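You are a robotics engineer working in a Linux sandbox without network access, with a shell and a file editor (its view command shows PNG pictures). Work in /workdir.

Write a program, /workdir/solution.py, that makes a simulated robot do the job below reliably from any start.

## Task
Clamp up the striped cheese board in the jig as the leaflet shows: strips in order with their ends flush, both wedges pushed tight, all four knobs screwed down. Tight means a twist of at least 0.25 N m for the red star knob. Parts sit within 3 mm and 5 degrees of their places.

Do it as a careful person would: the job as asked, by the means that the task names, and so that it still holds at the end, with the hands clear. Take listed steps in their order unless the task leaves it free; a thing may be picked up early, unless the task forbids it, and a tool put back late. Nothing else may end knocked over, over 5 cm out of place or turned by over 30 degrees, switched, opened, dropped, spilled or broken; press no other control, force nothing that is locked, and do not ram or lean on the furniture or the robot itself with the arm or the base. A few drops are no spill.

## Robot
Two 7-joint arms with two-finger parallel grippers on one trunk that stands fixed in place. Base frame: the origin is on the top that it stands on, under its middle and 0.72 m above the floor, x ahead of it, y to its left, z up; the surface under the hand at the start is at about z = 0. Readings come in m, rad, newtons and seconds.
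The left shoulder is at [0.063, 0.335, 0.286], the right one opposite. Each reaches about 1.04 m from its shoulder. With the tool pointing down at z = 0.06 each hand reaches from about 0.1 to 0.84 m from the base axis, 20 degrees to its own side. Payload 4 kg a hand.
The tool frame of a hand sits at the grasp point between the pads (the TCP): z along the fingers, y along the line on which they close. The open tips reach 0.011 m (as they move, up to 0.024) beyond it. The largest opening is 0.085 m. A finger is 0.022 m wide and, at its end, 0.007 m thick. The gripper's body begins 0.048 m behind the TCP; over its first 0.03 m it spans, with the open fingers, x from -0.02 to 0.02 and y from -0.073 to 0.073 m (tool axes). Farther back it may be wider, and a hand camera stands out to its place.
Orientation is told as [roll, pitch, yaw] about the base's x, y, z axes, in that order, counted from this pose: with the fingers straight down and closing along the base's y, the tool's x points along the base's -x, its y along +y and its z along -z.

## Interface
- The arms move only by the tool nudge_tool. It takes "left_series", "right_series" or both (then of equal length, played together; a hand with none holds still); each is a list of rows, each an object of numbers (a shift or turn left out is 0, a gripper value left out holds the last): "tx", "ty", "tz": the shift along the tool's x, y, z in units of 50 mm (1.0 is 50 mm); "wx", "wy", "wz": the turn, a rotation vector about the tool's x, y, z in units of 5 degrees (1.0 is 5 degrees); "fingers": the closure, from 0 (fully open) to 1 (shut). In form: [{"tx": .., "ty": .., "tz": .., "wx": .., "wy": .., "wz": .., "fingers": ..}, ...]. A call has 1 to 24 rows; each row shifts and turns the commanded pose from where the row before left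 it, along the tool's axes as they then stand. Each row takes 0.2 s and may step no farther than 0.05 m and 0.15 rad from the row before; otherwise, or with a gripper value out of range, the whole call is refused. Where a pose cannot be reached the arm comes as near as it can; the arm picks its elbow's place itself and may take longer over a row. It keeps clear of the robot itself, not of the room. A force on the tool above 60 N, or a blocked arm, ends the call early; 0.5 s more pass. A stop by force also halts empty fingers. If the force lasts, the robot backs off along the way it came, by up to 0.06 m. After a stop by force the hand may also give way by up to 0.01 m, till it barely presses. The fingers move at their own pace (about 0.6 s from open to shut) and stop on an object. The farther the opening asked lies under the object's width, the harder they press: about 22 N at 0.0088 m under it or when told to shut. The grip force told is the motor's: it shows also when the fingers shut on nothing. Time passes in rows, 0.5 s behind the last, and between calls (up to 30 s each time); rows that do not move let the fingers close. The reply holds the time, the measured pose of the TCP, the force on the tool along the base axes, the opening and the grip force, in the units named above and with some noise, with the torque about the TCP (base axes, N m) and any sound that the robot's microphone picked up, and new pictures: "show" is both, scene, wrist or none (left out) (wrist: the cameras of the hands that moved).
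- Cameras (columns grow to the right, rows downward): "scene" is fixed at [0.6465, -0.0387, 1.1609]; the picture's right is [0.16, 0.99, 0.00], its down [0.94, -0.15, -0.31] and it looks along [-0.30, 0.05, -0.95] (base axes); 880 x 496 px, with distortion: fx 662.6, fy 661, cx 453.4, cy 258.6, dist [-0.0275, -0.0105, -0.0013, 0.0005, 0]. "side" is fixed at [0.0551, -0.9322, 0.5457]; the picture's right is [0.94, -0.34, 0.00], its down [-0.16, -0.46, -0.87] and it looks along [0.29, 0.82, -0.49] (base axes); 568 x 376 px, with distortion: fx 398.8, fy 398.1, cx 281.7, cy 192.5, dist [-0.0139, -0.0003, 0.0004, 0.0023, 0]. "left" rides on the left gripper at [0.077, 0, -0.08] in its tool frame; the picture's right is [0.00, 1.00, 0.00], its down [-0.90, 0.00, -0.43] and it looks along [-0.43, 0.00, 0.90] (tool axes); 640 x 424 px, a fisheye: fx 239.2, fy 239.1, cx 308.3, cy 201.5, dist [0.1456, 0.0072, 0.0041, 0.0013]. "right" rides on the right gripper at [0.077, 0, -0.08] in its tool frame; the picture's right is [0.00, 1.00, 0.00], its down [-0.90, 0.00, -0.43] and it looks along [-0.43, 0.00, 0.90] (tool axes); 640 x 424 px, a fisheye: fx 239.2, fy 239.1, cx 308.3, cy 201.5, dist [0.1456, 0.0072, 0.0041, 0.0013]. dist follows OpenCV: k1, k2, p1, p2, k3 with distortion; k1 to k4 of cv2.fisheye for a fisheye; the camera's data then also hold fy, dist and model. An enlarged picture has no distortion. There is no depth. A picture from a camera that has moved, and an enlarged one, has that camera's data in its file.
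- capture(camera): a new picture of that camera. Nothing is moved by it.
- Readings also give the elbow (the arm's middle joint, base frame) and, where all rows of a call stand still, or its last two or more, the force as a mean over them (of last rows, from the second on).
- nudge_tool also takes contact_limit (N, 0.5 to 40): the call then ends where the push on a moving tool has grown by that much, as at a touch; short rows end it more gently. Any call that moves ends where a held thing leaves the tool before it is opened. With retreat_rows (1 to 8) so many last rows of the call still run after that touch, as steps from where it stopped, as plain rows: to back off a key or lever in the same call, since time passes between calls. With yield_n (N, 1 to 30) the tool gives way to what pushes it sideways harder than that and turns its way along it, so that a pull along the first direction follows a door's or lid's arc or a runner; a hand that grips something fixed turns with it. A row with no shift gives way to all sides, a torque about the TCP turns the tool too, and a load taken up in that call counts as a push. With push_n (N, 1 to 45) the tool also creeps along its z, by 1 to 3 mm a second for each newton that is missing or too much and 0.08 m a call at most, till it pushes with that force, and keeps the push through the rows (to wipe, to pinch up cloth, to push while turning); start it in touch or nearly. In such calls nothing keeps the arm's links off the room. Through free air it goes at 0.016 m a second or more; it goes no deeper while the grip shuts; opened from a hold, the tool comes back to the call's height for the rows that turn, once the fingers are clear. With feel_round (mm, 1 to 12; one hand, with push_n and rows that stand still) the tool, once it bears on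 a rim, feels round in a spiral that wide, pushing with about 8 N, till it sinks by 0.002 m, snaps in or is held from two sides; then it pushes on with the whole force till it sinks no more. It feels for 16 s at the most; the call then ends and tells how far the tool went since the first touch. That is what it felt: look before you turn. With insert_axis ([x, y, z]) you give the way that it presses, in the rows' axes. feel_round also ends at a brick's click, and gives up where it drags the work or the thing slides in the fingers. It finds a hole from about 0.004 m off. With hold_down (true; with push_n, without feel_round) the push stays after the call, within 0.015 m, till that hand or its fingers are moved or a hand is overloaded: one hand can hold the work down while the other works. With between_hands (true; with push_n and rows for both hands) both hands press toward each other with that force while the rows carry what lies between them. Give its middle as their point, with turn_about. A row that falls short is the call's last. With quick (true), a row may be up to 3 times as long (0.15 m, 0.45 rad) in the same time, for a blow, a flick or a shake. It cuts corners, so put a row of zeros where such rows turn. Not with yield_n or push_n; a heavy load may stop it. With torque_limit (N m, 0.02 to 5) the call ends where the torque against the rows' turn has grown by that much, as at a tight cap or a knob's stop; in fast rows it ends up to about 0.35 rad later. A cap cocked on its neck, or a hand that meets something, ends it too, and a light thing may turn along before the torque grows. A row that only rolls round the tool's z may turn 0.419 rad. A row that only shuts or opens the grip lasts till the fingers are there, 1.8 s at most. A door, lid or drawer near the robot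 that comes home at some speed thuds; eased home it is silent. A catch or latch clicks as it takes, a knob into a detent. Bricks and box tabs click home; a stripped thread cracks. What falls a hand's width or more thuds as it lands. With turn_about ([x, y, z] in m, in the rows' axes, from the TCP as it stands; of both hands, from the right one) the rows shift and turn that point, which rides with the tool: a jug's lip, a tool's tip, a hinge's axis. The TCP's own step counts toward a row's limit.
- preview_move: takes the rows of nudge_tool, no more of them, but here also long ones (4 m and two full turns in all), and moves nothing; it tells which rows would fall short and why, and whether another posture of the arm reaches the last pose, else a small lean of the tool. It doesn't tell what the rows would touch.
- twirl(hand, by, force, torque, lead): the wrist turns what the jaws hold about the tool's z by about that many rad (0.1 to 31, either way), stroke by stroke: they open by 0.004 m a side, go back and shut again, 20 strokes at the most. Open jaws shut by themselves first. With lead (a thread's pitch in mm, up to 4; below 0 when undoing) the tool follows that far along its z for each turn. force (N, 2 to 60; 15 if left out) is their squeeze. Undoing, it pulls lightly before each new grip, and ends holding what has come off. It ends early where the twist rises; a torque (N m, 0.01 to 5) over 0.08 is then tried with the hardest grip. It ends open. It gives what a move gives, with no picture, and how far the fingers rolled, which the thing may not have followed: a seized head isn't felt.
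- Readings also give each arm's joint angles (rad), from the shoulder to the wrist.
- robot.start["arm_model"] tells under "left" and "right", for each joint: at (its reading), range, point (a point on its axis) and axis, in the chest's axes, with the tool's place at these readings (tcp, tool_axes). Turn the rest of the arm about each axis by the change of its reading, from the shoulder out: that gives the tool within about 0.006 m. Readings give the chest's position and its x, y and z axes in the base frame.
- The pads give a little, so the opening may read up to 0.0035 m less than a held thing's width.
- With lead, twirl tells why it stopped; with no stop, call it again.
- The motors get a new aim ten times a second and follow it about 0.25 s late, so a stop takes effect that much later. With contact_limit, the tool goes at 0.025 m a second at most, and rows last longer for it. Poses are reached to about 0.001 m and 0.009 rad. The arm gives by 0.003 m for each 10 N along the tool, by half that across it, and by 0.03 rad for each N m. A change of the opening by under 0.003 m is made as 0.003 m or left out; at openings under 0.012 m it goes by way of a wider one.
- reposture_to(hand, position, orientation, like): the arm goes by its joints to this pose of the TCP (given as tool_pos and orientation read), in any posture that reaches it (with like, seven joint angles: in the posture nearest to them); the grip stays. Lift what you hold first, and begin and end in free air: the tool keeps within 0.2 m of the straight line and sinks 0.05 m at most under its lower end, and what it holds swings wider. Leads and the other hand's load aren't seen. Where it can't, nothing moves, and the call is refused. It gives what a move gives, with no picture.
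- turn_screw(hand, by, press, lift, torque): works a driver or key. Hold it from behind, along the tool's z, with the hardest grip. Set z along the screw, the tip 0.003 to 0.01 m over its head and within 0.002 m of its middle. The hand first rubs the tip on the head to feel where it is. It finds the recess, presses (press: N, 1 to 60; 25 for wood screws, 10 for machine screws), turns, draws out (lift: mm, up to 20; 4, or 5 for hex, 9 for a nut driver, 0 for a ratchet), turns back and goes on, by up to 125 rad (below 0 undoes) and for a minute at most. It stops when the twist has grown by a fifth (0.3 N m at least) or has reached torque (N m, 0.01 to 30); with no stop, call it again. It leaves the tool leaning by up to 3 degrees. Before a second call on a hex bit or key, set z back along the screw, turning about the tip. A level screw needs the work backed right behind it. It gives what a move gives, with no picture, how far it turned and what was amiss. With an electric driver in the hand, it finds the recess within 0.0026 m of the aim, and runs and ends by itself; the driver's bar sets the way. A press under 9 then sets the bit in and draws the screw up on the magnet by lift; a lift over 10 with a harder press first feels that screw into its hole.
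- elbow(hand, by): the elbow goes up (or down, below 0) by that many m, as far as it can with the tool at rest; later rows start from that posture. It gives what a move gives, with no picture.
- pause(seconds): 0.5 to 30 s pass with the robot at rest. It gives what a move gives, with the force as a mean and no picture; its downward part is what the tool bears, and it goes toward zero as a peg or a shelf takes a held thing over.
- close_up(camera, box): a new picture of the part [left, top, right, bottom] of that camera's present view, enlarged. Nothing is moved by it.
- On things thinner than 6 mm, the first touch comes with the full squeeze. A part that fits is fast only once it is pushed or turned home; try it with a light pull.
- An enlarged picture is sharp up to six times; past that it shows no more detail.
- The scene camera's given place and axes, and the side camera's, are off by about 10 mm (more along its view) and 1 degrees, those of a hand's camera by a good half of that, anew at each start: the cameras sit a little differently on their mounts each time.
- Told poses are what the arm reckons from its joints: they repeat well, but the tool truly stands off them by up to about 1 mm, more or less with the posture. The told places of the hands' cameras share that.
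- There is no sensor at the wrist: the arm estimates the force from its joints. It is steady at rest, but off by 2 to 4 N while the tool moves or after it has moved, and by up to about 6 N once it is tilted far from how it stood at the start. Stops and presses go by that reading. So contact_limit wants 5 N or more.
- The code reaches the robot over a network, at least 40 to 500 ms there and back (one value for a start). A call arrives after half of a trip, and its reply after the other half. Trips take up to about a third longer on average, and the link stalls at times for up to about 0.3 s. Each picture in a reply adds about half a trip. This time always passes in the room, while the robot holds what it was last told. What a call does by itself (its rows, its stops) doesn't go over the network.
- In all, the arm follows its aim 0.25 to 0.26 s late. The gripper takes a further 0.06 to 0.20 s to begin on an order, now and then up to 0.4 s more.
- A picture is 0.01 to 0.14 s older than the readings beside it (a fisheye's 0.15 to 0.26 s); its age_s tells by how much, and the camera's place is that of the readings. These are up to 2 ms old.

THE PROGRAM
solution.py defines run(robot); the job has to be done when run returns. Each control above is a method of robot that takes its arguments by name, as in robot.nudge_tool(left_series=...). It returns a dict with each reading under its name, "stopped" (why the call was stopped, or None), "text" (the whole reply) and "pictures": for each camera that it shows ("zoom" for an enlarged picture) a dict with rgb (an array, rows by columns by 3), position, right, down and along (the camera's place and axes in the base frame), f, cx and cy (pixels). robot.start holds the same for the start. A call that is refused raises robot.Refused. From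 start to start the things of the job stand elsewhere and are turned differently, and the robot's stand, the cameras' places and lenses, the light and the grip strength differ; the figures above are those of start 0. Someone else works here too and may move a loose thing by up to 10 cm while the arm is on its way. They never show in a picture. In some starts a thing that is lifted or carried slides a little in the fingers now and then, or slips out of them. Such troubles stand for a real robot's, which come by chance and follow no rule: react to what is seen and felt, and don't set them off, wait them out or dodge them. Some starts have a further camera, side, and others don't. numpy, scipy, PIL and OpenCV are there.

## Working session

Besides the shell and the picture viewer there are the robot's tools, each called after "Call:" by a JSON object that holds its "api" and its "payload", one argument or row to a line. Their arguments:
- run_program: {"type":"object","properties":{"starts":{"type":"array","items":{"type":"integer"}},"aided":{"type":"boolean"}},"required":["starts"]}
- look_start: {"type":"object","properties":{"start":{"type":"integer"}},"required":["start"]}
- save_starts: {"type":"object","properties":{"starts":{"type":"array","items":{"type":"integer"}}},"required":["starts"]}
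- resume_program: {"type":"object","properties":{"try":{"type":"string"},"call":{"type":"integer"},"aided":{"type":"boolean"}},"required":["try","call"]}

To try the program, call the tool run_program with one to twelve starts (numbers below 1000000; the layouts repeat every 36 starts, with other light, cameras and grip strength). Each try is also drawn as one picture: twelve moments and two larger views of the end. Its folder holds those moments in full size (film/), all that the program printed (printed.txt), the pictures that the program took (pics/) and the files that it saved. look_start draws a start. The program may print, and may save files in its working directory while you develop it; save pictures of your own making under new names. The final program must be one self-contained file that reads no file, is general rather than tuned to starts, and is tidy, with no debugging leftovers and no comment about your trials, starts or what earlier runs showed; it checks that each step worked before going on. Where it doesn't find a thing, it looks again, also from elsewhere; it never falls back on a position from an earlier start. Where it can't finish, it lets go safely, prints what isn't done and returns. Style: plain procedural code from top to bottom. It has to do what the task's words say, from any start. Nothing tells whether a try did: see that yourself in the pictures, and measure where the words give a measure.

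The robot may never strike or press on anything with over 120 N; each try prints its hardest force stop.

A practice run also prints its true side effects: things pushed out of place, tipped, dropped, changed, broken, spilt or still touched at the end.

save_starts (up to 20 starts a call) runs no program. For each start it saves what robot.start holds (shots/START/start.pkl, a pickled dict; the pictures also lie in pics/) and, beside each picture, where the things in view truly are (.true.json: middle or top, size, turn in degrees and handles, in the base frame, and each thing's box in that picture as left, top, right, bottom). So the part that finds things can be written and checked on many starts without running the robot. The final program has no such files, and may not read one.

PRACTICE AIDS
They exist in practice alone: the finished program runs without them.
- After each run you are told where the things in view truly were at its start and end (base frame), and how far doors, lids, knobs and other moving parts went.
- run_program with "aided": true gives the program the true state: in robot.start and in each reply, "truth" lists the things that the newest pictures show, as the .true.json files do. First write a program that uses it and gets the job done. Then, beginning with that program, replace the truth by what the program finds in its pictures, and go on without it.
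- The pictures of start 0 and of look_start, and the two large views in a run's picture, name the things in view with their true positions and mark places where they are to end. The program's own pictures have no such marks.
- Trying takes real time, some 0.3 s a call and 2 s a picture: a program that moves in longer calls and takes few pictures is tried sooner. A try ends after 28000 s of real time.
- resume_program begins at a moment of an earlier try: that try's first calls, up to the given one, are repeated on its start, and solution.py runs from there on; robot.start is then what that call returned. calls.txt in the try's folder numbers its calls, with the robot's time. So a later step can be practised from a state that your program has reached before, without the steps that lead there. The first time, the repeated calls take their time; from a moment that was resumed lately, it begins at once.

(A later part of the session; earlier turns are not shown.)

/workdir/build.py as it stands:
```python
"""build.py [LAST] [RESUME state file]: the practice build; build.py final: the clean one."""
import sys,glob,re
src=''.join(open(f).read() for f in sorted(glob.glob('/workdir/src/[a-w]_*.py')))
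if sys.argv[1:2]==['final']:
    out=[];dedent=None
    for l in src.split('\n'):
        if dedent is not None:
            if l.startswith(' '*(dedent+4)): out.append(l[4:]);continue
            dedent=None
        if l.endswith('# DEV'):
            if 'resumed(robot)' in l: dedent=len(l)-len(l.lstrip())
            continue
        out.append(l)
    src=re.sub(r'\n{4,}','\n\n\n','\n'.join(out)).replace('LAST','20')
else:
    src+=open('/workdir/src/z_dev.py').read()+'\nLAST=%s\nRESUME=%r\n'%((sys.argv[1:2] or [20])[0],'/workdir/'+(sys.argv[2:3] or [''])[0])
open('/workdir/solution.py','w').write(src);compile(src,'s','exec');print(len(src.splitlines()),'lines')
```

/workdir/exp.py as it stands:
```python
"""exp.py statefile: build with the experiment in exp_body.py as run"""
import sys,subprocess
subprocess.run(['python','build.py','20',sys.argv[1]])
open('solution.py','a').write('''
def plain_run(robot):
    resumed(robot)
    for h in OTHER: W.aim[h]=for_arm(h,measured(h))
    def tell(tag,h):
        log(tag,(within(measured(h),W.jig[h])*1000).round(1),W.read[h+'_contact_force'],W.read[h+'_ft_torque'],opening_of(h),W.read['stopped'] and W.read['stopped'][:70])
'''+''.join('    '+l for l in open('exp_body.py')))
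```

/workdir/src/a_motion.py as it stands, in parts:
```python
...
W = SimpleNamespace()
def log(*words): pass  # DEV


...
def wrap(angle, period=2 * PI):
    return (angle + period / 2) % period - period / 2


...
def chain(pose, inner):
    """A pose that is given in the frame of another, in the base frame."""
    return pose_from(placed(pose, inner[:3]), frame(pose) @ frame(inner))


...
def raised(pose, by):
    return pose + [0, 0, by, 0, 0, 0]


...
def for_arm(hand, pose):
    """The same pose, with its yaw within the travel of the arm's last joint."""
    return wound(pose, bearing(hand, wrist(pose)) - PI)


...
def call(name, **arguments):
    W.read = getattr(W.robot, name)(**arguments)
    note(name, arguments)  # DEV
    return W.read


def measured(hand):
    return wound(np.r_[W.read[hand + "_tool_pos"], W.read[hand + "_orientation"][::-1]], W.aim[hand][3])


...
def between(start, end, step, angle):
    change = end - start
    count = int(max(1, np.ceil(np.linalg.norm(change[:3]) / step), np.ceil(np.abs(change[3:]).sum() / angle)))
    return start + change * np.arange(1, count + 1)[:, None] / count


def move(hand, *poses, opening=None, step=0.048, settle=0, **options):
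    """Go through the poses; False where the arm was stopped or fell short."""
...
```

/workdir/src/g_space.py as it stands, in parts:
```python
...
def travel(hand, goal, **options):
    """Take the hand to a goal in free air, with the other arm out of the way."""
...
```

```bash
cd /workdir && ls runs/013_start1 | head -30; cut -c1-210 runs/013_start1/log.txt | head -120
```

```text
calls.txt
d.pkl
film
film.png
log.txt
pics
printed.txt
solution.py
state_111.pkl
state_134.pkl
state_159.pkl
state_206.pkl
state_63.pkl
state_86.pkl
6 20s spot [0.348 0.024 0.006 0.006 0.006 0.006] 0.6980412648661999 [0.23, 0.23, 0.24, 0.4, 0.4, 0.41, 0.41, 0.69, 0.69, 0.7, 0.7, 0.7] 0.70508796
26 43s cal left [347.6  21.3   3.1] [ 2.016 -1.093  4.742  4.284  1.38   3.378] [0.71 0.69 0.66 0.72 0.72 0.66 0.59 0.68] 0.2551046509978686 [0.964 1.004 1.033]
34 55s cal left [347.7  21.1   2. ] [ 2.028 -0.874  4.888  5.324  1.364  4.264] [0.71 0.69 0.66 0.72 0.71 0.66 0.59 0.68 0.75 0.76 0.74 0.73 0.62 0.47] 0.3039357221620896 [0.964 1.004 1.032]
53 86s cal right [349.8  20.4  -1. ] [-4.7 -0.8  4.7 -3.4  8.3 -1. ] [0.75 0.76 0.78 0.79 0.74 0.69] 0.2929232918013978 [0.967 1.011 1.022]
61 98s cal right [349.7  20.4  -1.3] [-5.2 -0.9  5.  -3.5  9.4  0.1] [0.75 0.76 0.78 0.79 0.74 0.69 0.78 0.78 0.77 0.76 0.65 0.62] 0.32095146420474857 [0.968 1.011 1.021]
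63 109s stock 20 of 20 min 0.4745029445278492 [('walnut', array([ 0.251, -0.144,  0.007,  0.033,  0.   ,  0.015]))]
63 109s == CHECKPOINT 0 real 146 [-0.06 -0.04]
63 109s plan left walnut [0.334 0.472 0.015 0.046 0.    0.028] hold [ 0.     0.     0.023  3.142 -0.     0.   ] 0.03 cost 2.81 True
65 117s look walnut [  0.5  -0.8   1.    2.7 -22.6 -27.2] False 0.73
65 117s settled [-0.1  0.  -1.  -0.1 22.6  0. ] [334.7 470.7  15.5  48.5  -0.    0.3]
68 121s grip walnut 14.0 for 14.0 38.3 [ 0.17   0.186 -0.329 -0.906  2.     2.   ]
71 126s slid -0.2 1.6954035 0.11447448
71 126s in hand walnut [ 0.307 -0.558 -0.248  2.049  1.261 -0.151] 0.78 [ -1.8  -0.6  -1.5   2.5 -14.3  -0.1] 0.79
71 126s jig in view [ 0.329  0.109 -0.244  0.215  0.039  0.01 ] 0.74
73 129s down [-0.446 -0.029 -0.778  1.405  0.74   4.154] [-0.9, -0.2, 2.1]
75 132s at stop [ 5.054  0.171  1.322 -1.781 -3.26   2.154] [-0.5, -0.5, 1.1]
78 134s push left [ 0.     0.065  0.032  1.571 -0.     0.   ] cost 1.96
83 144s pushed 20.9 of 27.0 [1.4, -0.5, 0.6]
86 146s jig in view [ 0.024  0.255 -0.559 -0.576  0.029  0.109] 0.65
86 146s seen walnut [ -0.3 104.9  26.7  -0.4   0.1   1. ] 0.59 0.91
86 146s == CHECKPOINT 1 real 190 [-0.78 -0.04]
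86 146s plan right maple [ 0.47  -0.424  0.009  1.46   0.    -0.007] hold [ 0.     0.     0.023  0.    -0.     0.   ] 0.032 cost 2.97 True
90 154s look maple [-0.2 -0.7  2.4  2.6 25.6  9.7] False 0.85
90 154s settled [ -0.1   0.2  -2.4  -0.9 -25.6   0. ] [ 469.9 -424.7    9.5 1461.7   -0.     2.3]
93 158s grip maple 15.9 for 16.0 38.5 [-0.573 -0.789 -0.777 -4.737  5.     3.   ]
96 164s slid 0.6 1.7059242 0.02385861
96 164s in hand maple [-0.811 -0.435 -0.202  0.503 -3.05   0.002] 0.82 [-0.856 -0.413 -0.717  0.565 -0.391  0.079] 0.83
96 164s jig in view [ 0.037  0.227 -0.464  0.699  0.203 -0.21 ] 0.64
98 167s down [ 1.5 -0.2 -1.  -7.5  0.9 -2. ] [-1.3, 1.1, 0.5]
100 169s at stop [ 5.601 -0.45   0.724 -5.454 -3.05  -1.996] [-1.3, 0.6, -1.6]
103 172s push right [ 0.     0.049  0.032  4.712 -0.     0.   ] cost 1.97
108 182s pushed 21.4 of 27.0 [1.0, -0.9, -0.4]
111 184s jig in view [-0.179 -0.3   -0.139  0.559 -0.022 -0.569] 0.71
111 184s seen maple [ 0.  90.4 26.9 -1.2 -0.1 -0. ] 0.59 0.71
111 184s == CHECKPOINT 2 real 233 [-0.02 -0.61]
111 184s plan right padauk [ 0.623 -0.34   0.009  2.119  0.     0.033] hold [ 0.     0.     0.023  0.    -0.     0.   ] 0.028 cost 3.11 True
113 189s look padauk [  0.6  -0.2   4.3  -0.3  44.  -28.6] False 0.75
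113 189s settled [ -0.3   0.2  -4.3  -1.3 -44.    0. ] [ 623.1 -339.8    9.5 2117.3   -0.     4.4]
116 194s grip padauk 11.9 for 12.0 38.5 [ 0.567  0.493  1.217 -1.341 -2.    -2.   ]
119 199s slid 0.6 1.6599472 0.040884912
119 199s in hand padauk [-0.659 -0.315 -0.475  0.486 -4.819 -0.066] 0.80 [ -0.7  -0.2  -1.9  -0.2 -10.8   0.1] 0.88
119 199s jig in view [ 0.304  0.143 -0.324  0.165  0.253 -0.281] 0.60
121 202s down [-1.1  0.4  0.9  7.2 -2.8 -0.1] [-0.5, 1.3, -0.2]
123 205s at stop [ 5.1  0.2  2.2  7.2 -0.8 -0.1] [-1.3, 1.1, -0.9]
126 207s push right [ 0.     0.037  0.032  4.712 -0.     0.   ] cost 1.97
131 217s pushed 21.3 of 27.0 [1.7, -1.6, -0.4]
134 219s jig in view [-0.083 -0.167 -0.04   0.918 -0.032 -0.58 ] 0.68
134 219s seen padauk [-0.4 76.3 26.7 -1.  -0.  -0. ] 0.66 1.00
134 219s == CHECKPOINT 3 real 275 [-0.02 -0.62]
134 219s plan left maple [0.328 0.402 0.015 0.081 0.    0.008] hold [ 0.     0.     0.023  3.142 -0.     0.   ] 0.032 cost 2.79 True
138 229s look maple [  0.5  -0.5   2.4  -0.7 -31.3  -7.8] False 0.79
138 229s settled [-0.2 -0.  -2.4 -0.1 31.3  0. ] [327.9 401.6  15.5  80.7  -0.    0. ]
141 233s grip maple 15.9 for 16.0 38.9 [ 1.378  1.635 -0.376  4.855  7.    -5.   ]
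144 237s slid -1.6 1.6614205 0.0153282555
144 237s in hand maple [ 1.592 -0.814 -0.251 -1.559  2.373 -0.211] 0.81 [ 0.011 -0.891 -0.891 -2.537  0.3   -0.163] 0.78
144 237s jig in view [ 0.219 -0.376  0.146  1.069  0.099 -0.182] 0.62
146 240s down [ 1.942  1.11  -0.831  0.944  2.627  0.207] [0.0, 0.4, 0.9]
148 243s at stop [5.142 1.61  0.969 0.944 1.627 0.207] [-1.3, 0.3, 0.1]
151 245s push left [ 0.     0.021  0.032  4.712 -0.     0.   ] cost 1.96
156 255s pushed 21.3 of 27.0 [-1.2, -9.0, -1.4]
159 257s jig in view [ 0.046 -0.412 -0.212  0.64   0.021 -0.071] 0.68
159 257s seen maple [-0.8 63.7 26.4  6.9  0.4 -0.4] 0.32 0.20
159 257s GIVE UP ON maple
159 257s == CHECKPOINT 3 real 318 [ 0.15 -0.01]
159 257s SURVEY
189 299s stock 17 of 18 min 0.4862463995997345 [('walnut', array([ 0.251, -0.143,  0.007,  0.036,  0.   ,  0.012]))]
189 299s plan left maple [ 0.32   0.259  0.015 -0.013  0.     0.004] hold [ 0.03  -0.     0.023  3.142 -0.     0.   ] 0.032 cost 4.74 True
191 314s look maple [  0.6  -0.5   3.7   0.7 -40.6  -3.4] False 0.71
191 314s settled [-0.6  0.  -3.7  0.6 40.6  0. ] [320.1 259.   15.5 -11.2   0.    0.1]
194 318s grip maple 15.9 for 16.0 38.8 [-0.101 -0.221 -0.877 -1.386 -2.    -0.   ]
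198 326s slid -1.0 0.50944364 0.045361303
198 326s in hand maple [ 0.796  0.637  0.164 -0.182 -4.294  0.486] 0.33 [ -1.7   0.6  -1.6   0.4 -88.    0.5] 0.70
198 326s jig in view [ 0.088 -0.17   0.236 -1.584 -0.023 -0.076] 0.62
200 328s down [ 0.4  0.4 19.6 -4.   6.  -0.6] [-0.2, -0.3, 2.2]
201 329s aside left [ 0.211  0.031  0.031 -4.713 -0.088  0.001]
206 339s aside left None
206 339s == CHECKPOINT 3 real 419 [-0.67 -0.06]
206 339s SURVEY
236 383s stock 17 of 19 min 0.45626271394947604 [('maple', array([ 0.211,  0.062,  0.008,  1.569,  0.   , -0.011])), ('walnut', array([ 0.251, -0.144,  0.007,  0.032,  0.   ,  0.006]))]
236 383s plan right maple [ 0.173 -0.431  0.009  0.27   0.    -0.011] hold [ 0.065 -0.     0.025  3.142 -0.3    0.   ] 0.032 cost 3.60 False
238 402s look maple [ 0.187 -0.244  0.197 -0.827 -0.98   6.447] False 0.71
238 402s settled [-0.157 -0.049 -0.197  0.023  0.98  -0.   ] [ 172.7 -431.5    9.5  268.8   -0.    -4.8]
241 407s grip maple 15.9 for 16.0 39.1 [-0.178  0.022 -0.138 -0.191 -2.    -1.   ]
242 408s aside right [ 0.45  -0.384  0.034 -4.712 -0.3   -0.   ]
247 421s aside right None
247 421s plan right maple [ 0.45  -0.318  0.009 -1.571  0.     0.   ] hold [ 0.03   0.     0.023  0.    -0.     0.   ] 0.032 cost 5.17 True
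250 430s look maple [ 1.   1.2  1.1  0.1 25.9  6.2] False 0.83
250 430s settled [  0.    0.4  -1.1  -1.  -25.9   0. ] [  450.8  -316.9     9.5 -1571.5     0.      6.2]
253 434s grip maple 15.9 for 16.0 38.3 [ 0.586  0.152 -0.476 -0.515 -3.    -3.   ]
256 439s slid -1.0 0.66647947 0.03025097
256 439s in hand maple [-1.359 -0.56   0.713  1.766  5.406  0.437] 0.62 [-1.922 -0.577  1.259  1.135 -3.271  0.678] 0.75
256 439s aside right [ 0.193 -0.061  0.031 -0.787  0.003 -0.001]
261 452s aside right None
261 452s plan right maple [ 0.171 -0.038  0.01  -0.791  0.     0.   ] hold [ 0.03  -0.     0.023  3.142 -0.     0.   ] 0.032 cost 5.27 True
263 460s look maple [  3.6  -1.8   0.6  -0.3 -10.6  -1. ] False 0.82
263 460s settled [-0.3  0.2 -1.4  0.1 10.6 -0. ] [ 174.1  -39.1    9.5 -791.1    0.    -1. ]
266 464s grip maple 15.9 for 16.0 38.8 [-0.773 -0.798  0.723  2.498 -2.    -2.   ]
268 465s STOP nudge_tool stopped in row 1 (right hand): the held thing left the tool; the commanded pose is now the measured one []
268 465s move ended right stopped in row 1 (right hand): the held thing left the tool; the commanded pose is now the measured one [ 0.315  0.065  0.095 -0.001  0.     0.   ] [ 0.196 -0.06   0.113  2.389 -0.002 
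268 465s LOST maple [ 0.196 -0.06   0.113  2.389 -0.002 -0.002]
268 465s aside right None
268 465s SURVEY
298 510s stock 17 of 17 min 0.4706842316842519 [('walnut', array([ 0.251, -0.143,  0.007,  0.035,  0.   ,  0.015]))]
298 510s plan left maple [ 0.21   0.063  0.009  1.578  0.    -0.01 ] hold [ 0.03   0.     0.023  0.    -0.     0.   ] 0.032 cost 4.74 True
300 524s look maple [ 0.2  0.4  1.6 -7.8 34.1  9.4] False 0.78
300 524s settled [  0.   -0.5  -1.6   0.6 -34.1  -0. ] [ 210.3   62.5    9.5 1571.     0.    -0.5]
303 528s grip maple 15.9 for 16.0 39.1 [-0.471  0.115  0.024 -1.961 -0.     0.   ]
306 532s slid -0.2 0.6211742 0.031252433
306 532s in hand maple [ 0.318 -1.007  0.115  1.97  -1.817  0.185] 0.57 [-0.1 -0.9  0.5  7.4 58.1  0.5] 0.78
306 532s aside left [ 0.461  0.4    0.033 -3.149 -0.058 -0.   ]
311 543s aside left None
311 543s plan left maple [ 0.188 -0.06   0.009  2.29   0.     0.005] hold [-0.03   0.     0.023  0.    -0.     0.   ] 0.032 cost 5.07 True
313 549s look maple [-0.2 -1.5  2.3 -5.2 21.8 -7.3] False 0.74
313 549s settled [ -0.4   0.5  -2.3   0.7 -21.8  -0. ] [ 187.8  -61.5    9.5 2285.9   -0.    -2.3]
316 553s grip maple 15.9 for 16.0 39.6 [-1.375  0.408  1.523  0.065 -4.     6.   ]
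319 558s slid 2.4 0.6007408 0.033962626
319 558s in hand maple [-2.576  0.551 -0.096 -0.182  6.399 -0.304] 0.61 [-2.6  0.5 -0.7 -0.3 13.6 -0.3] 0.65
319 558s aside left None
```

```bash
cd /workdir && cut -c1-200 runs/013_start29/log.txt | head -110; cat runs/014_start7/log.txt; head -c 1500 runs/014_start7/calls.txt
```

```text
6 18s spot [ 0.346  0.523 -0.003  0.01   0.006  0.002] 0.7901990877543194 [0.23, 0.28, 0.44, 0.47, 0.47, 0.48, 0.5, 0.78, 0.79, 0.79, 0.79, 0.79] 0.7554044
34 54s cal left [349.1 520.5  -0.7] [ 2.1  3.4 -2.5  6.7 -2.3  8.5] [0.75 0.77 0.77 0.78 0.73 0.74 0.77 0.69 0.62 0.73] 0.20972003870430736 [0.979 1.019 1.002]
42 68s cal left [349.2 520.5  -0. ] [ 2.   2.9 -2.6  5.7 -2.1  8.2] [0.75 0.77 0.77 0.78 0.73 0.74 0.77 0.69 0.62 0.73 0.74 0.68 0.76 0.76 0.66 0.69 0.72 0.5 ] 0.2448535248222442 [0.978 1.019 1.002]
52 93s cal right [347.4 519.4  -1.5] [-2.357  0.737  1.862  2.64  -4.87  -1.111] [0.67 0.74 0.68 0.72] 0.1613123221461404 [0.956 0.996 1.048]
52 93s cal right [347.4 519.4  -1.5] [-2.355  0.739  1.865  2.651 -4.871 -1.127] [0.67 0.74 0.68 0.72] 0.1607409863066824 [0.956 0.996 1.048]
55 102s stock 18 of 18 min 0.35001695 []
55 102s == CHECKPOINT 0 real 135 [-0.04 -0.01]
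55 102s plan left walnut [ 0.339  0.206  0.015  3.114  0.    -0.008] hold [ 0.     0.     0.023  0.    -0.     0.   ] 0.03 cost 2.82 True
57 112s look walnut [ 0.3 -0.4  1.1  1.1 20.5  8.1] False 0.75
57 112s settled [ -0.1   0.   -1.1   0.2 -20.5  -0. ] [ 339.1  205.4   15.5 3115.4    0.     0.4]
60 117s grip walnut 14.0 for 14.0 38.7 [ 0.187 -0.022  0.071 -1.446 -0.     0.   ]
63 122s slid -0.2 1.7907943 0.1645242
63 122s in hand walnut [ 0.48   0.007 -0.486  0.213 -2.904  0.047] 0.75 [ -2.7   0.2  -1.8   0.9 -23.2  -0. ] 0.78
63 122s jig in view [-0.1   -0.21  -0.709  0.988  0.094 -0.11 ] 0.71
65 126s down [-0.459 -0.28  -0.417 -4.33  -0.904  2.048] [0.7, -1.1, 1.3]
67 129s at stop [ 5.041 -0.18   0.883 -2.33  -0.904  0.048] [-2.1, -0.6, -0.6]
70 132s push left [ 0.     0.065  0.032  1.571 -0.     0.   ] cost 1.96
75 142s pushed 21.5 of 27.0 [1.0, -11.0, 1.3]
78 144s jig in view [ 0.123  0.045 -0.389  0.117  0.037 -0.023] 0.65
78 144s seen walnut [ -0.4 104.9  26.9  -0.   -0.1   0.6] 0.73 0.97
78 144s == CHECKPOINT 1 real 185 [-0.76 -0.01]
78 144s plan left maple [0.325 0.759 0.015 0.103 0.    0.008] hold [ 0.     0.     0.023  0.    -0.     0.   ] 0.032 cost 3.01 True
81 154s look maple [-0.6 -0.2  0.5  0.3 17.5 -7. ] False 0.80
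81 154s settled [  0.1  -0.   -0.5   0.2 -17.5  -0. ] [324.9 759.   15.5 103.4   0.    0.6]
84 159s grip maple 16.0 for 16.0 38.7 [-0.707 -0.209 -0.276 -0.377 -4.    -4.   ]
88 168s slid 1.8 1.7642457 0.013730207
88 168s in hand maple [-2.106 -0.152  0.013 -0.314 -1.302  0.064] 0.82 [-2.2 -0.2 -0.6 -0.4  8.6  0.1] 0.82
88 168s jig in view [ 0.133  0.238 -0.808  0.488  0.108 -0.147] 0.63
90 171s down [ 0.207 -0.968  0.04   2.828 -4.302  2.063] [-1.5, 0.6, 1.7]
92 174s at stop [ 5.307 -0.368  1.54   2.828 -3.302  2.063] [-1.5, -0.1, 0.8]
95 178s push left [ 0.     0.049  0.032  4.712 -0.     0.   ] cost 1.96
100 188s pushed 21.4 of 27.0 [0.9, -3.7, -0.5]
103 190s jig in view [ 0.205 -0.217 -0.382  0.632  0.017 -0.167] 0.73
103 190s seen maple [-0.4 90.4 26.8 -0.8 -0.1  0. ] 0.59 0.96
103 190s == CHECKPOINT 2 real 236 [ 0.23 -0.01]
103 190s plan left padauk [ 0.341  0.15   0.015  0.154  0.    -0.013] hold [ 0.     0.     0.023  0.    -0.     0.   ] 0.028 cost 2.84 True
106 199s look padauk [-0.5 -0.1  2.7 -0.2 35.1 12.5] False 0.81
106 199s settled [  0.2   0.   -2.7   0.2 -35.1  -0. ] [340.9 150.2  15.5 154.5   0.   -0.7]
109 204s grip padauk 12.0 for 12.0 38.5 [-0.124 -0.149 -1.682  2.5   -6.     4.   ]
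112 211s slid 1.6 1.6988916 0.03834109
112 211s in hand padauk [-1.953 -0.068  0.13   2.921  0.014 -0.017] 0.78 [-2.3 -0.1 -1.2  3.1 34.5 -0. ] 0.81
112 211s jig in view [-0.335 -0.253  0.066  1.028  0.104 -0.219] 0.60
114 214s down [ 0.017  0.634 -1.452 -1.663 -1.986 -2.017] [-0.1, -1.7, 1.9]
116 218s at stop [ 5.217  0.234  0.148 -1.663 -1.986 -2.017] [-2.4, 0.7, -0.9]
119 221s push left [ 0.     0.037  0.032  1.571 -0.     0.   ] cost 1.96
124 231s pushed 21.5 of 27.0 [0.6, -2.5, 0.5]
127 234s jig in view [-0.154 -0.12  -0.309 -0.775 -0.015  0.197] 0.63
127 234s seen padauk [-0.6 76.4 26.6  0.   0.   0.8] 0.78 1.00
127 234s == CHECKPOINT 3 real 287 [-0.63 -0.01]
127 234s plan left maple [ 0.254  0.908  0.014  3.079  0.058 -0.011] hold [-0.03   0.     0.023  0.    -0.     0.   ] 0.032 cost 3.85 True
129 238s look maple [ 3.  -0.6  2.5 -0.3 -3.  11.6] False 0.70
129 238s settled [-3.092  0.201 -2.399  0.083  5.008  0.   ] [ 254.1  907.4   14.4 3078.4   60.     0.7]
132 243s grip maple 16.0 for 16.0 38.3 [-0.519  0.743  0.5    5.611 -2.    -2.   ]
135 248s slid 4.8 1.3390539 0.095052816
135 248s in hand maple [-4.8 -0.  -0.1  0.9  7.6 -0.1] 0.48 [ -10.2   -0.2    6.4    0.7 -142.7   -0. ] 0.00
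135 248s jig in view [ 0.287 -0.257  0.09   0.421  0.136 -0.319] 0.60
137 251s down [0.034 0.419 1.006 2.146 0.645 1.894] [-0.9, 0.1, 3.4]
139 254s at stop [ 9.4  0.7  2.8  2.1 -1.4  1.9] [-3.6, -0.1, 0.0]
142 258s push left [ 0.     0.021  0.032  4.712 -0.     0.   ] cost 1.98
147 268s pushed 22.1 of 27.0 [0.1, -10.5, 2.5]
150 270s jig in view [-0.076 -0.658 -0.546  0.779  0.021 -0.295] 0.68
150 270s seen maple [-2.7 65.  27.4 -6.1 -0.3  0.2] 0.30 0.16
150 270s GIVE UP ON maple
150 270s == CHECKPOINT 3 real 327 [ 0.32 -0.01]
150 270s SURVEY
180 310s stock 17 of 17 min 0.48944 [('maple', array([ 0.349,  0.556,  0.026, -0.007,  0.   , -0.004]))]
180 310s plan right maple [0.157 0.16  0.009 2.774 0.    0.005] hold [ 0.     0.     0.023  0.    -0.     0.   ] 0.032 cost 0.50 False
182 327s look maple [-2.6 -0.1  2.1 -0.8 26.5 -4.2] False 0.84
182 327s settled [ -0.2   0.   -2.1  -0.3 -26.5   0. ] [ 154.   159.8    9.5 2772.4   -0.     1.2]
185 332s grip maple 16.0 for 16.0 39.1 [ 0.242  0.259 -0.177 -0.441 -2.     4.   ]
186 333s aside right [ 0.43   0.16   0.032 -1.571 -0.     0.   ]
191 344s aside right None
191 344s plan left maple [ 0.43   0.161  0.009 -1.574  0.     0.   ] hold [ 0.     0.     0.023  0.    -0.     0.   ] 0.032 cost 0.41 False
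195 358s look maple [ 0.9  2.   1.3  1.6 20.4  1.1] False 0.88
195 358s settled [ -0.   -0.   -1.1   0.2 -20.4   0. ] [  430.5   162.9     9.5 -1572.2     0.      1.1]
198 363s grip maple 16.0 for 16.0 38.9 [-1.802 -0.119 -0.076 -5.752  2.     0.   ]
199 364s STOP nudge_tool stopped in row 2 (left hand): the held thing left the tool; the commanded pose is now the measured one []
199 364s move ended left stopped in row 2 (left hand): the held thing left the tool; the commanded pose is now the measured one [ 0.431  0.163  0.112 -1.572  0.     0.   ] [ 0.429  0.163  0.113 -1.576
199 364s LOST maple [ 0.429  0.163  0.113 -1.576  0.     0.002]
199 364s SURVEY
229 410s stock 17 of 18 min 0.38029158 [('maple', array([ 0.41 ,  0.162,  0.008,  1.595,  0.   , -0.002])), ('maple', array([ 0.349,  0.556,  0.026, -0.006,  0.   , -0.01 ]))]
229 410s plan left maple [ 0.253  0.34   0.014  2.913  0.058 -0.005] hold [-0.049  0.     0.024  0.    -0.15   0.   ] 0.032 cost 2.35 False
231 426s look maple [-0.28  -0.172 -0.256 -0.058  1.177  2.01 ] False 0.78
231 426s settled [ 0.074 -0.02   0.242  0.019 -1.177 -0.   ] [ 253.2  339.6   14.2 2912.6   58.    -2.7]
234 431s grip maple 16.0 for 16.0 39.0 [ 0.002  0.056  0.184  0.378 -0.    -2.   ]
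235 432s aside left [ 0.33   0.209  0.034 -1.571 -0.15   0.   ]
240 443s aside left None
240 443s plan left maple [ 0.329  0.16   0.01  -1.574  0.     0.   ] hold [ 0.     0.     0.023  0.    -0.     0.   ] 0.032 cost 0.32 False
242 446s look maple [ 1.2 -0.9  0.8  0.3 22.3 -2.7] False 0.84
242 446s settled [ -0.   -0.   -1.1   0.2 -22.3  -0. ] [  330.6   159.5     9.5 -1573.5     0.     -2.7]
245 450s grip maple 16.0 for 16.0 38.7 [-0.322  0.304 -0.176  4.534 -3.     0.   ]
246 452s aside left [ 0.33   0.12   0.032 -4.712 -0.     0.   ]
251 464s aside left None
251 464s plan left maple [0.33  0.12  0.009 1.578 0.    0.   ] hold [ 0.     0.     0.023  0.    -0.     0.   ] 0.032 cost 0.34 False
253 467s look maple [ 1.   0.3  1.6  0.9 23.7  0.5] False 0.88
253 467s settled [  0.    0.1  -1.4   0.4 -23.7  -0. ] [ 330.9  120.8    9.5 1579.2    0.     0.5]
256 472s grip maple 16.0 for 16.0 39.0 [-0.218  0.014 -0.076 -1.238 -0.     2.   ]
257 473s aside left [ 0.47   0.14   0.032 -4.712 -0.     0.   ]
262 482s aside left None
262 482s plan left maple [0.47  0.14  0.009 1.568 0.    0.   ] hold [ 0.     0.     0.023  0.    -0.     0.   ] 0.032 cost 0.45 False
264 485s look maple [ 1.1  0.   1.6  1.2 22.7  0.6] False 0.89
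264 485s settled [  0.    0.1  -1.4   0.2 -22.7   0. ] [ 470.7  140.1    9.5 1569.5    0.     0.6]
267 490s grip maple 16.0 for 16.0 39.1 [ 0.092  0.504 -0.276 -0.459 -0.    -3.   ]
268 491s aside left [ 0.51   0.14   0.032 -5.498 -0.     0.   ]
273 500s aside left None
273 500s plan left maple [0.51  0.141 0.009 0.789 0.    0.   ] hold [ 0.     0.     0.023  0.    -0.     0.   ] 0.032 cost 0.49 False
275 503s look maple [ 0.7 -0.4  1.1 -0.2 16.4 -1.3] False 0.88
275 503s settled [  0.   -0.   -0.8   0.2 -16.4  -0. ] [510.3 140.8   9.5 789.    0.   -1.3]
278 508s grip maple 16.0 for 16.0 38.9 [ 0.495 -0.033 -0.776  0.023 -0.    -3.   ]
279 509s aside left [ 0.51   0.18   0.032 -3.927 -0.     0.   ]
63 150s start [  -0.2   88.    32.8 1570.     9.    -2. ] [2.1, -5.2, -0.7] [-0.13, 0.12, -0.1] 0.0849 None
65 151s back2 [  -0.1   88.    32.9 1570.     7.    -2. ] [1.0, -3.7, -0.5] [-0.12, 0.09, -0.11] 0.0849 None
67 152s back4 [  -0.1   87.7   32.8 1575.     4.    -2. ] [1.9, -1.2, 0.0] [-0.1, 0.1, -0.03] 0.0849 None
69 154s back8 [  -0.1   83.5   32.9 1577.     4.    -2. ] [1.0, 1.3, -0.5] [-0.11, -0.01, 0.14] 0.0849 None
71 155s up [  -0.3   83.8   42.  1577.     4.    -2. ] [-0.3, 1.4, -1.4] [-0.23, -0.16, 0.13] 0.0849 None
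73 156s up [  -0.4   83.3   93.2 1577.     5.    -4. ] [0.4, -0.2, -2.7] [0.13, -0.11, 0.06] 0.0849 None
1 0.9 s nudge_tool
2 8.8 s reposture_to
3 9.8 s nudge_tool
4 18.3 s reposture_to
5 20.6 s nudge_tool
6 20.7 s close_up
7 23.2 s nudge_tool
8 23.4 s close_up
9 25.6 s nudge_tool
10 25.7 s close_up
11 27.7 s nudge_tool
12 27.8 s close_up
13 30.0 s nudge_tool
14 30.1 s close_up
15 32.1 s nudge_tool
16 32.2 s close_up
17 34.5 s nudge_tool
18 34.6 s close_up
19 38.6 s nudge_tool
20 38.7 s close_up
21 41.1 s nudge_tool
22 41.2 s close_up
23 43.4 s nudge_tool
24 43.5 s close_up
25 45.9 s nudge_tool
26 46.0 s close_up
27 49.0 s nudge_tool
28 49.1 s close_up
29 52.3 s nudge_tool
30 52.4 s close_up
31 55.6 s nudge_tool
32 55.7 s close_up
33 58.9 s nudge_tool
34 59.0 s close_up
35 64.8 s nudge_tool
36 67.0 s nudge_tool
37 70.1 s reposture_to
38 72.6 s nudge_tool
39 72.8 s close_up
40 74.9 s nudge_tool
41 75.0 s close_up
42 77.2 s nudge_tool
43 77.3 s close_up
44 79.6 s nudge_tool
45 79.8 s close_up
46 83.1 s nudge_tool
47 83.2 s close_up
48 85.6 s nudge_tool
49 85.7 s close_up
50 87.8 s nudge_tool
51 88.0 s close_up
52 90.3 s nudge_tool
53 90.5 s close_up
54 93.2 s nudge_tool
55 93.3 s close_up
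56 96.5 s nudge_tool
57 96.6 s close_up
58 99.7 s nudge_tool
59 99.9 s close_up
60 103.0 s nudge_tool
61 103.1 s close_up
62 107.9 s nudge_tool
63 114.3 s reposture_to
64 122.2 s nudge_tool
65 122.4 s close_up
66 123.6 s nudge_tool
67 125.5 s nudge_tool
68 127.1 s nudge_tool
69 128.2 s nudge_tool
70 131.3 s nudge_tool
71 131.4 s close_up
72 132.4 s nudge_tool
73 134.6 s nudge_tool
74 135.4 s nudg
```

```bash
cd /workdir && cat > exp_body.py <<'EOF'
h='left';J=W.jig[h]
P=lambda x,y,z,yaw=0: for_arm(h,chain(J,np.r_[x,y,z,yaw,0,0]))
travel(h,P(0,0.05,0.1),opening=0.0)
def trial(tag,a,b,step,limit,**o):
    t=W.read['time_s']
    call('reposture_to',hand=h,position=raised(a,0.0)[:3].tolist(),orientation=[0.,0.,float(wrap(a[3]))],like=list(W.read[h+'_joint angles']));W.aim[h]=a
    log('reposture %.1f s'%(W.read['time_s']-t),(measured(h)-a)*1000);t=W.read['time_s']
    pts=between(a,b,step,1)
    move(h,b,step=step,contact_limit=limit,**o);txt=W.read['stopped'];m=measured(h);d=(b-a)/np.linalg.norm(b-a)
    log(tag,'%.1f s'%(W.read['time_s']-t),txt,W.read[h+'_contact_force'])
    import re
    n=int(re.search(r'row (\d+)',txt).group(1)) if txt else 0
    call('pause',seconds=0.5);log('  pause',W.read[h+'_contact_force'],((measured(h)-m)@d*1000).round(2))
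    move(h,W.aim[h]-0.02*d);c=measured(h)+0.02*d
    log('  measured %.1f command %.1f row start %.1f end %.1f'%((m-a)@d*1000,(c-a)@d*1000,np.linalg.norm(b-a)/len(pts)*(n-1)*1000,np.linalg.norm(b-a)/len(pts)*n*1000))
for step,limit in ((0.03,6),(0.004,6),(0.0013,6),(0.0013,15)):
    trial('down %s %s'%(step,limit),P(0,0.05,0.06),P(0,0.05,0.03),step,limit)
for step,limit in ((0.03,6),(0.004,6),(0.0013,6),(0.0013,15),(0.03,30),(0.0013,30)):
    trial('side %s %s'%(step,limit),P(0,0.085,0.05),P(0,0.115,0.05),step,limit)
log(W.read['text'])
trial('retreat',P(0,0.085,0.05),P(0,0.115,0.05),0.03,8)
EOF
python exp.py runs/013_start7/state_63.pkl
```

```text
1509 lines
```

Call:
{"api": "resume_program", "payload": {
  "try": "013_start7",
  "call": 63
}}

```text
start 7: the program ran to its end; ended at 188 s after 46 calls; force stops 0; side effects: none; picture: runs/015_start7/film.png
truly, at the start (base frame, m): walnut strip middle [0.338, 0.356, 0.016], turned -84.0 degrees; maple strip middle [0.323, -0.157, 0.016], turned -98.0 degrees; padauk strip middle [0.325, 0.306, 0.016], turned -90.0 degrees; maple strip middle [0.543, -0.223, 0.01], turned -88.0 degrees; walnut strip middle [0.247, 0.464, 0.014], turned -80.0 degrees; cherry strip middle [0.329, -0.237, 0.016], turned -95.0 degrees; walnut strip middle [0.325, 0.185, 0.007], turned 90.0 degrees; maple strip middle [0.351, 0.412, 0.016], turned -84.0 degrees; padauk strip middle [0.319, -0.333, 0.016], turned -101.0 degrees; maple strip middle [0.326, 0.259, 0.016], turned -92.0 degrees; walnut strip middle [0.333, -0.287, 0.016], turned -91.0 degrees; pressure bar middle [0.159, -0.417, 0.009], turned -77.0 degrees; yellow wedge middle [0.378, -0.473, 0.016], turned -110.0 degrees; clamping caul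 middle [0.495, 0.039, 0.012], turned -85.0 degrees; yellow wedge middle [0.507, -0.328, 0.016], turned 109.0 degrees; clamping caul middle [0.587, -0.411, 0.012], turned 85.0 degrees
truly, at the end (base frame, m): walnut strip middle [0.338, 0.356, 0.016], turned -84.0 degrees; maple strip middle [0.323, -0.157, 0.016], turned -98.0 degrees; padauk strip middle [0.325, 0.306, 0.016], turned -90.0 degrees; maple strip middle [0.543, -0.223, 0.01], turned -88.0 degrees; walnut strip middle [0.247, 0.464, 0.014], turned -80.0 degrees; cherry strip middle [0.329, -0.237, 0.016], turned -95.0 degrees; walnut strip middle [0.325, 0.185, 0.007], turned 90.0 degrees; maple strip middle [0.351, 0.412, 0.016], turned -84.0 degrees; padauk strip middle [0.319, -0.333, 0.016], turned -101.0 degrees; maple strip middle [0.326, 0.259, 0.016], turned -92.0 degrees; walnut strip middle [0.333, -0.287, 0.016], turned -91.0 degrees; pressure bar middle [0.159, -0.417, 0.009], turned -77.0 degrees; yellow wedge middle [0.378, -0.473, 0.016], turned -110.0 degrees; clamping caul middle [0.495, 0.039, 0.012], turned -85.0 degrees; yellow wedge middle [0.507, -0.328, 0.016], turned 109.0 degrees; clamping caul middle [0.587, -0.411, 0.012], turned 85.0 degrees
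time 188 real 186
```

```bash
cd /workdir && cut -c1-300 runs/015_start7/log.txt
```

```text
66 122s reposture 1.1 s [-0.241  0.022 -0.5   -3.046  0.     2.   ]
67 124s down 0.03 6 1.7 s stopped in row 1 (left hand): the force on the tool changed by as much as was asked; the commanded pose now lies on the row's line, as far along as the tool got [0.9, 1.1, 2.2]
68 125s   pause [0.8, 1.0, 1.4] 0.0
69 126s   measured 18.0 command 18.1 row start 0.0 end 30.0
70 127s reposture 0.9 s [ 0.159 -0.378 -0.1   -3.046 -2.     2.   ]
71 129s down 0.004 6 2.0 s stopped in row 7 (left hand): the force on the tool changed by as much as was asked; the commanded pose now lies on the row's line, as far along as the tool got [-1.6, 2.6, 0.6]
72 130s   pause [-1.7, 2.5, 0.2] 0.0
73 131s   measured 18.0 command 17.5 row start 22.5 end 26.2
74 132s reposture 0.9 s [ 0.259 -0.278  0.1   -3.046 -2.     2.   ]
75 136s down 0.0013 6 3.9 s stopped in row 17 (left hand): the force on the tool changed by as much as was asked; the commanded pose now lies on the row's line, as far along as the tool got [1.0, -1.2, 0.1]
76 137s   pause [0.9, -1.1, -0.3] 0.0
77 138s   measured 18.0 command 17.3 row start 20.0 end 21.2
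78 139s reposture 0.9 s [-0.141 -0.578  0.2   -3.046 -2.     2.   ]
79 143s down 0.0013 15 4.6 s stopped in row 20 (left hand): the force on the tool changed by as much as was asked; the commanded pose now lies on the row's line, as far along as the tool got [0.5, 1.0, 1.5]
80 144s   pause [0.5, 1.0, 1.1] 0.0
81 145s   measured 17.9 command 18.3 row start 23.8 end 25.0
82 146s reposture 1.0 s [ 0.096 -0.078  0.    -3.046 -2.     0.   ]
83 148s side 0.03 6 1.8 s stopped in row 2 (left hand): the force on the tool changed by as much as was asked; the commanded pose now lies on the row's line, as far along as the tool got [0.6, -1.6, 1.0]
84 149s   pause [0.8, -1.3, 0.8] -0.1
85 150s   measured 15.5 command 14.5 row start 15.0 end 30.0
86 151s reposture 0.9 s [-0.404  0.322 -0.3    0.954 -4.     0.   ]
87 153s side 0.004 6 1.9 s stopped in row 6 (left hand): the force on the tool changed by as much as was asked; the commanded pose now lies on the row's line, as far along as the tool got [0.4, -1.9, 1.6]
88 154s   pause [0.4, -1.7, 1.4] -0.1
89 155s   measured 15.6 command 15.0 row start 18.8 end 22.5
90 156s reposture 0.9 s [-0.404  0.122 -0.1    0.954 -4.     0.   ]
91 160s side 0.0013 6 4.0 s stopped in row 17 (left hand): the force on the tool changed by as much as was asked; the commanded pose now lies on the row's line, as far along as the tool got [1.0, -1.3, -0.3]
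92 161s   pause [0.8, -1.3, 1.8] -0.2
93 162s   measured 15.8 command 15.8 row start 20.0 end 21.3
94 163s reposture 0.9 s [-0.504  0.422  0.6   -3.046  3.    -3.   ]
95 168s side 0.0013 15 5.1 s stopped in row 22 (left hand): the force on the tool changed by as much as was asked; the commanded pose now lies on the row's line, as far along as the tool got [1.0, -0.7, 0.4]
96 169s   pause [0.0, -0.9, -0.6] -0.3
97 170s   measured 15.8 command 15.8 row start 26.3 end 27.5
98 171s reposture 0.9 s [-0.104 -0.378 -0.2   -3.046 -2.     0.   ]
99 173s side 0.03 30 1.8 s None [-2.8, -22.4, -4.2]
100 174s   pause [-2.7, -22.5, -4.1] 0.0
101 175s move ended left None [ 0.348  0.1    0.051 -6.292 -0.006 -0.03 ] [ 0.347  0.115  0.049 -6.283 -0.002  0.   ] [0.152, 0.688, -0.691, 2.119, 0.785, 0.609, 1.735]
101 175s   measured 16.3 command 30.6 row start -15.0 end 0.0
102 176s reposture 0.9 s [-0.104 -0.178 -0.2   -3.046 -2.     0.   ]
103 181s side 0.0013 30 5.5 s None [-1.0, -22.7, -2.7]
104 182s   pause [-1.0, -22.5, -2.6] 0.0
105 183s move ended left None [ 0.348  0.1    0.051 -6.292 -0.005 -0.031] [ 0.349  0.115  0.05  -6.283 -0.002  0.   ] [0.147, 0.688, -0.696, 2.115, 0.785, 0.614, 1.737]
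105 183s   measured 16.2 command 30.8 row start -1.3 end 0.0
105 183s time_s: 182.9
left_tool_pos: [0.3486, 0.1148, 0.0498]
left_orientation: [0.0, -0.002, 0.0]
left_contact_force: [1.3, 1.2, 0.4]
left_ft_torque: [-0.46, 0.11, -0.02]
left_gripper_width: 0.0
left_gripper_force: 24.4
left_joint angles: [0.147, 0.688, -0.696, 2.115, 0.785, 0.614, 1.737]
left_elbow: [0.3218, 0.2979, 0.6139]
right_tool_pos: [0.3383, -0.5672, 0.3302]
right_orientation: [0.0, -0.002, 2.44]
right_contact_force: [1.4, -0.9, -0.4]
right_ft_torque: [0.2, 0.0, 0.15]
right_gripper_width: 0.0851
right_gripper_force: 0.0
right_joint angles: [-0.763, 0.141, -0.063, 1.632, 0.009, 1.372, -0.002]
right_elbow: [0.099, -0.3741, 0.7022]
left joints allow a turn about the tool's z of: [1.745, -6.283]
chest position: [-0.0, -0.0001, 0.2857]
chest axes: [[1.0, 0.0, 0.0], [0.0, 1.0, 0.0], [0.0, 0.0, 1.0]]
106 184s reposture 0.9 s [ 0.096  0.322 -0.4   -1.046 -2.     0.   ]
107 186s retreat 1.8 s stopped in row 2 (left hand): the force on the tool changed by as much as was asked; the commanded pose now lies on the row's line, as far along as the tool got [0.4, -0.4, -1.0]
108 187s   pause [-0.1, 0.3, -1.2] -0.0
109 188s   measured 15.6 command 15.9 row start 15.0 end 30.0
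```

```bash
cd /workdir && grep -h "STOP" runs/*/log.txt | sed 's/^[0-9]* [0-9]*s //; s/row [0-9]*/row N/' | cut -c1-220 | sort | uniq -c | sort -rn | head; grep -n "LOST" runs/013*/log.txt | cut -c1-150; grep -c " grip " runs/013*/log.txt; cat fake.py | head -70
```

```text
      5 STOP nudge_tool stopped in row N (left hand): the held thing left the tool; the commanded pose is now the measured one []
      2 STOP nudge_tool stopped in row N (right hand): the held thing left the tool; the commanded pose is now the measured one []
runs/013_start0/log.txt:58:195 335s LOST maple [ 0.206  0.05   0.109 -4.384  0.002  0.005]
runs/013_start0/log.txt:121:394 665s LOST padauk [ 0.227  0.278  0.119 -3.349  0.045  0.   ]
runs/013_start0/log.txt:167:504 862s LOST padauk [ 0.172  0.058  0.192 -2.395 -0.002  0.   ]
runs/013_start1/log.txt:100:268 465s LOST maple [ 0.196 -0.06   0.113  2.389 -0.002 -0.002]
runs/013_start29/log.txt:79:199 364s LOST maple [ 0.429  0.163  0.113 -1.576  0.     0.002]
runs/013_start29/log.txt:122:301 545s LOST maple [ 0.53   0.202  0.113 -3.923  0.     0.   ]
runs/013_start29/log.txt:146:372 679s LOST maple [ 0.328  0.139  0.114 -1.58  -0.005 -0.003]
runs/013_start0/log.txt:20
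runs/013_start1/log.txt:10
runs/013_start29/log.txt:16
runs/013_start7/log.txt:14
"""Dry run of the planning on the true layouts, with a perfect arm and no pictures."""
from lib import *
import lib
G=vars(lib)
exec(open('old/tab.py').read().replace('array(','np.array(').replace('np.np.','np.'))
OUT=[]
def fmove(hand,*poses,opening=None,step=0.048,settle=0,**o):
    if opening is not None: W.read[hand+'_gripper_width']=opening if opening>0 else W.expect.get(hand,0)
    for p in poses:
        W.t+=0.2*len(between(W.aim[hand],p,step,0.145));W.aim[hand]=np.array(p)
    W.t+=0.8
    return True
def fpick(hand,part,hold,opening):
    W.expect[hand]=grip_width(part,hold);r=opick(hand,part,hold,opening);W.expect[hand]=0;return r
def fstraight(hand): W.aim[hand]=rest_pose(hand);W.t+=4
opick=pick
def flog(*a):
    if a[0]=='plan':
        if float(a[7].split()[1])>4.5 or not a[8]: OUT.append('%s %s at %s hold %s o%.0f %s %s'%(a[1][0],a[2],(a[3][:2]*100).round(),a[5][[0,3,4]].round(2),a[6]*1000,a[7],'' if a[8] else 'RELAY'))
    elif a[0]=='push':
        if float(a[3].split()[1])>4.5: OUT.append('push%d %s %s %s'%(len(W.laid),a[1],a[2] is not None and a[2].round(2),a[3]))
    elif a[0] in('no route','aside','SURVEY','GIVE UP ON'): OUT.append(' '.join(str(x if not isinstance(x,np.ndarray) else x.round(2)) for x in a))
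def fsurvey(): OUT.append('SURVEY');W.stale=False
def fpush(part,tip,way,*a):
    h,c=opush(part,tip,way,*a);return h,c and c-0.0045
opush=push
def fover(g):
    W.expect[OTHER[g]]=W.held[g].size[2];r=oover(g);W.expect[OTHER[g]]=0;OUT.append('handover');return r
oover=hand_over
def fdrive():
    for part in [p for p in W.laid if p.kind=='wedge']:
        before=within(part.pose,W.jig['left']);end=np.sign(before[0])
        push(part,np.r_[before[0]+end*0.042,before[1]-0.004,0.029,0,0,0],np.array([-end*0.024,0,0]),0.0,30,0.003,(end*0.08,0))
G.update(move=fmove,pick=fpick,straighten=fstraight,log=flog,survey=fsurvey,push=fpush,hand_over=fover,drive_wedges=fdrive,measured=lambda h:W.aim[h].copy(),snap=lambda *a:1,
  look_at=lambda p,v:True,look_in_hand=lambda h:1,jig_in=lambda v:W.jig['left'],seen_in_jig=lambda p,v,s:within(p.pose,W.jig['left']),screw=lambda *a:True)
K={}
if os.path.exists('knobs.pkl'): K=pickle.load(open('knobs.pkl','rb'))
for s in eval(sys.argv[1]):
    j=np.r_[TAB[s][1],0,0,0,0];W.jig={h:j for h in OTHER};W.leaflet=chain(j,np.r_[0.196,0,0,0,-np.radians(70),0]);W.furniture=furniture_points()
    W.parts=[new_part({'pressure':'bar','yellow':'wedge','clamping':'caul'}.get(p.kind,p.kind),p.pose,p.on_side) for p in tparts(s)]
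    W.parts+=[new_part('knob',k) for k in K.get(s,[])]
    for kind,v in KINDS.items():
        for n in range(v[4]-sum(p.kind==kind for p in W.parts)):
            W.parts.append(new_part(kind,np.r_[(0.46+0.04*n,j[1]+0.29+0.05*n) if kind=='knob' else (0.33,j[1]+0.2+0.045*len(W.parts)%0.23),v[3]/2,0,0,0]))
    W.laid=[];W.failed=[];W.held={h:None for h in OTHER};W.aim={h:rest_pose(h) for h in OTHER};W.stale=False;W.expect={};W.t=0
    W.read={h+k:0.085 for h in OTHER for k in('_gripper_width','_gripper_force','_contact_force','_ft_torque')}
    W.clutter=np.concatenate([grid([j[0]+x-0.007,j[1]+y],[j[0]+x+0.007,j[1]+y+0.29],0.005,0).reshape(-1,3) for x in(-0.066,0.031) for y in(0.176,-0.466)]+[part_points(p)*[1,1,0] for p in W.parts])
    OUT.clear();t=time.time()
    try:
        for _ in range(24):
            if len(W.laid)<20: next_step()
    except RuntimeError as e: OUT.append('FAIL %s'%e)
    print(s,len(W.laid),'robot %.0f cpu %.0f'%(W.t,time.time()-t),*['\n    '+o for o in OUT[:12]],flush=True)
```

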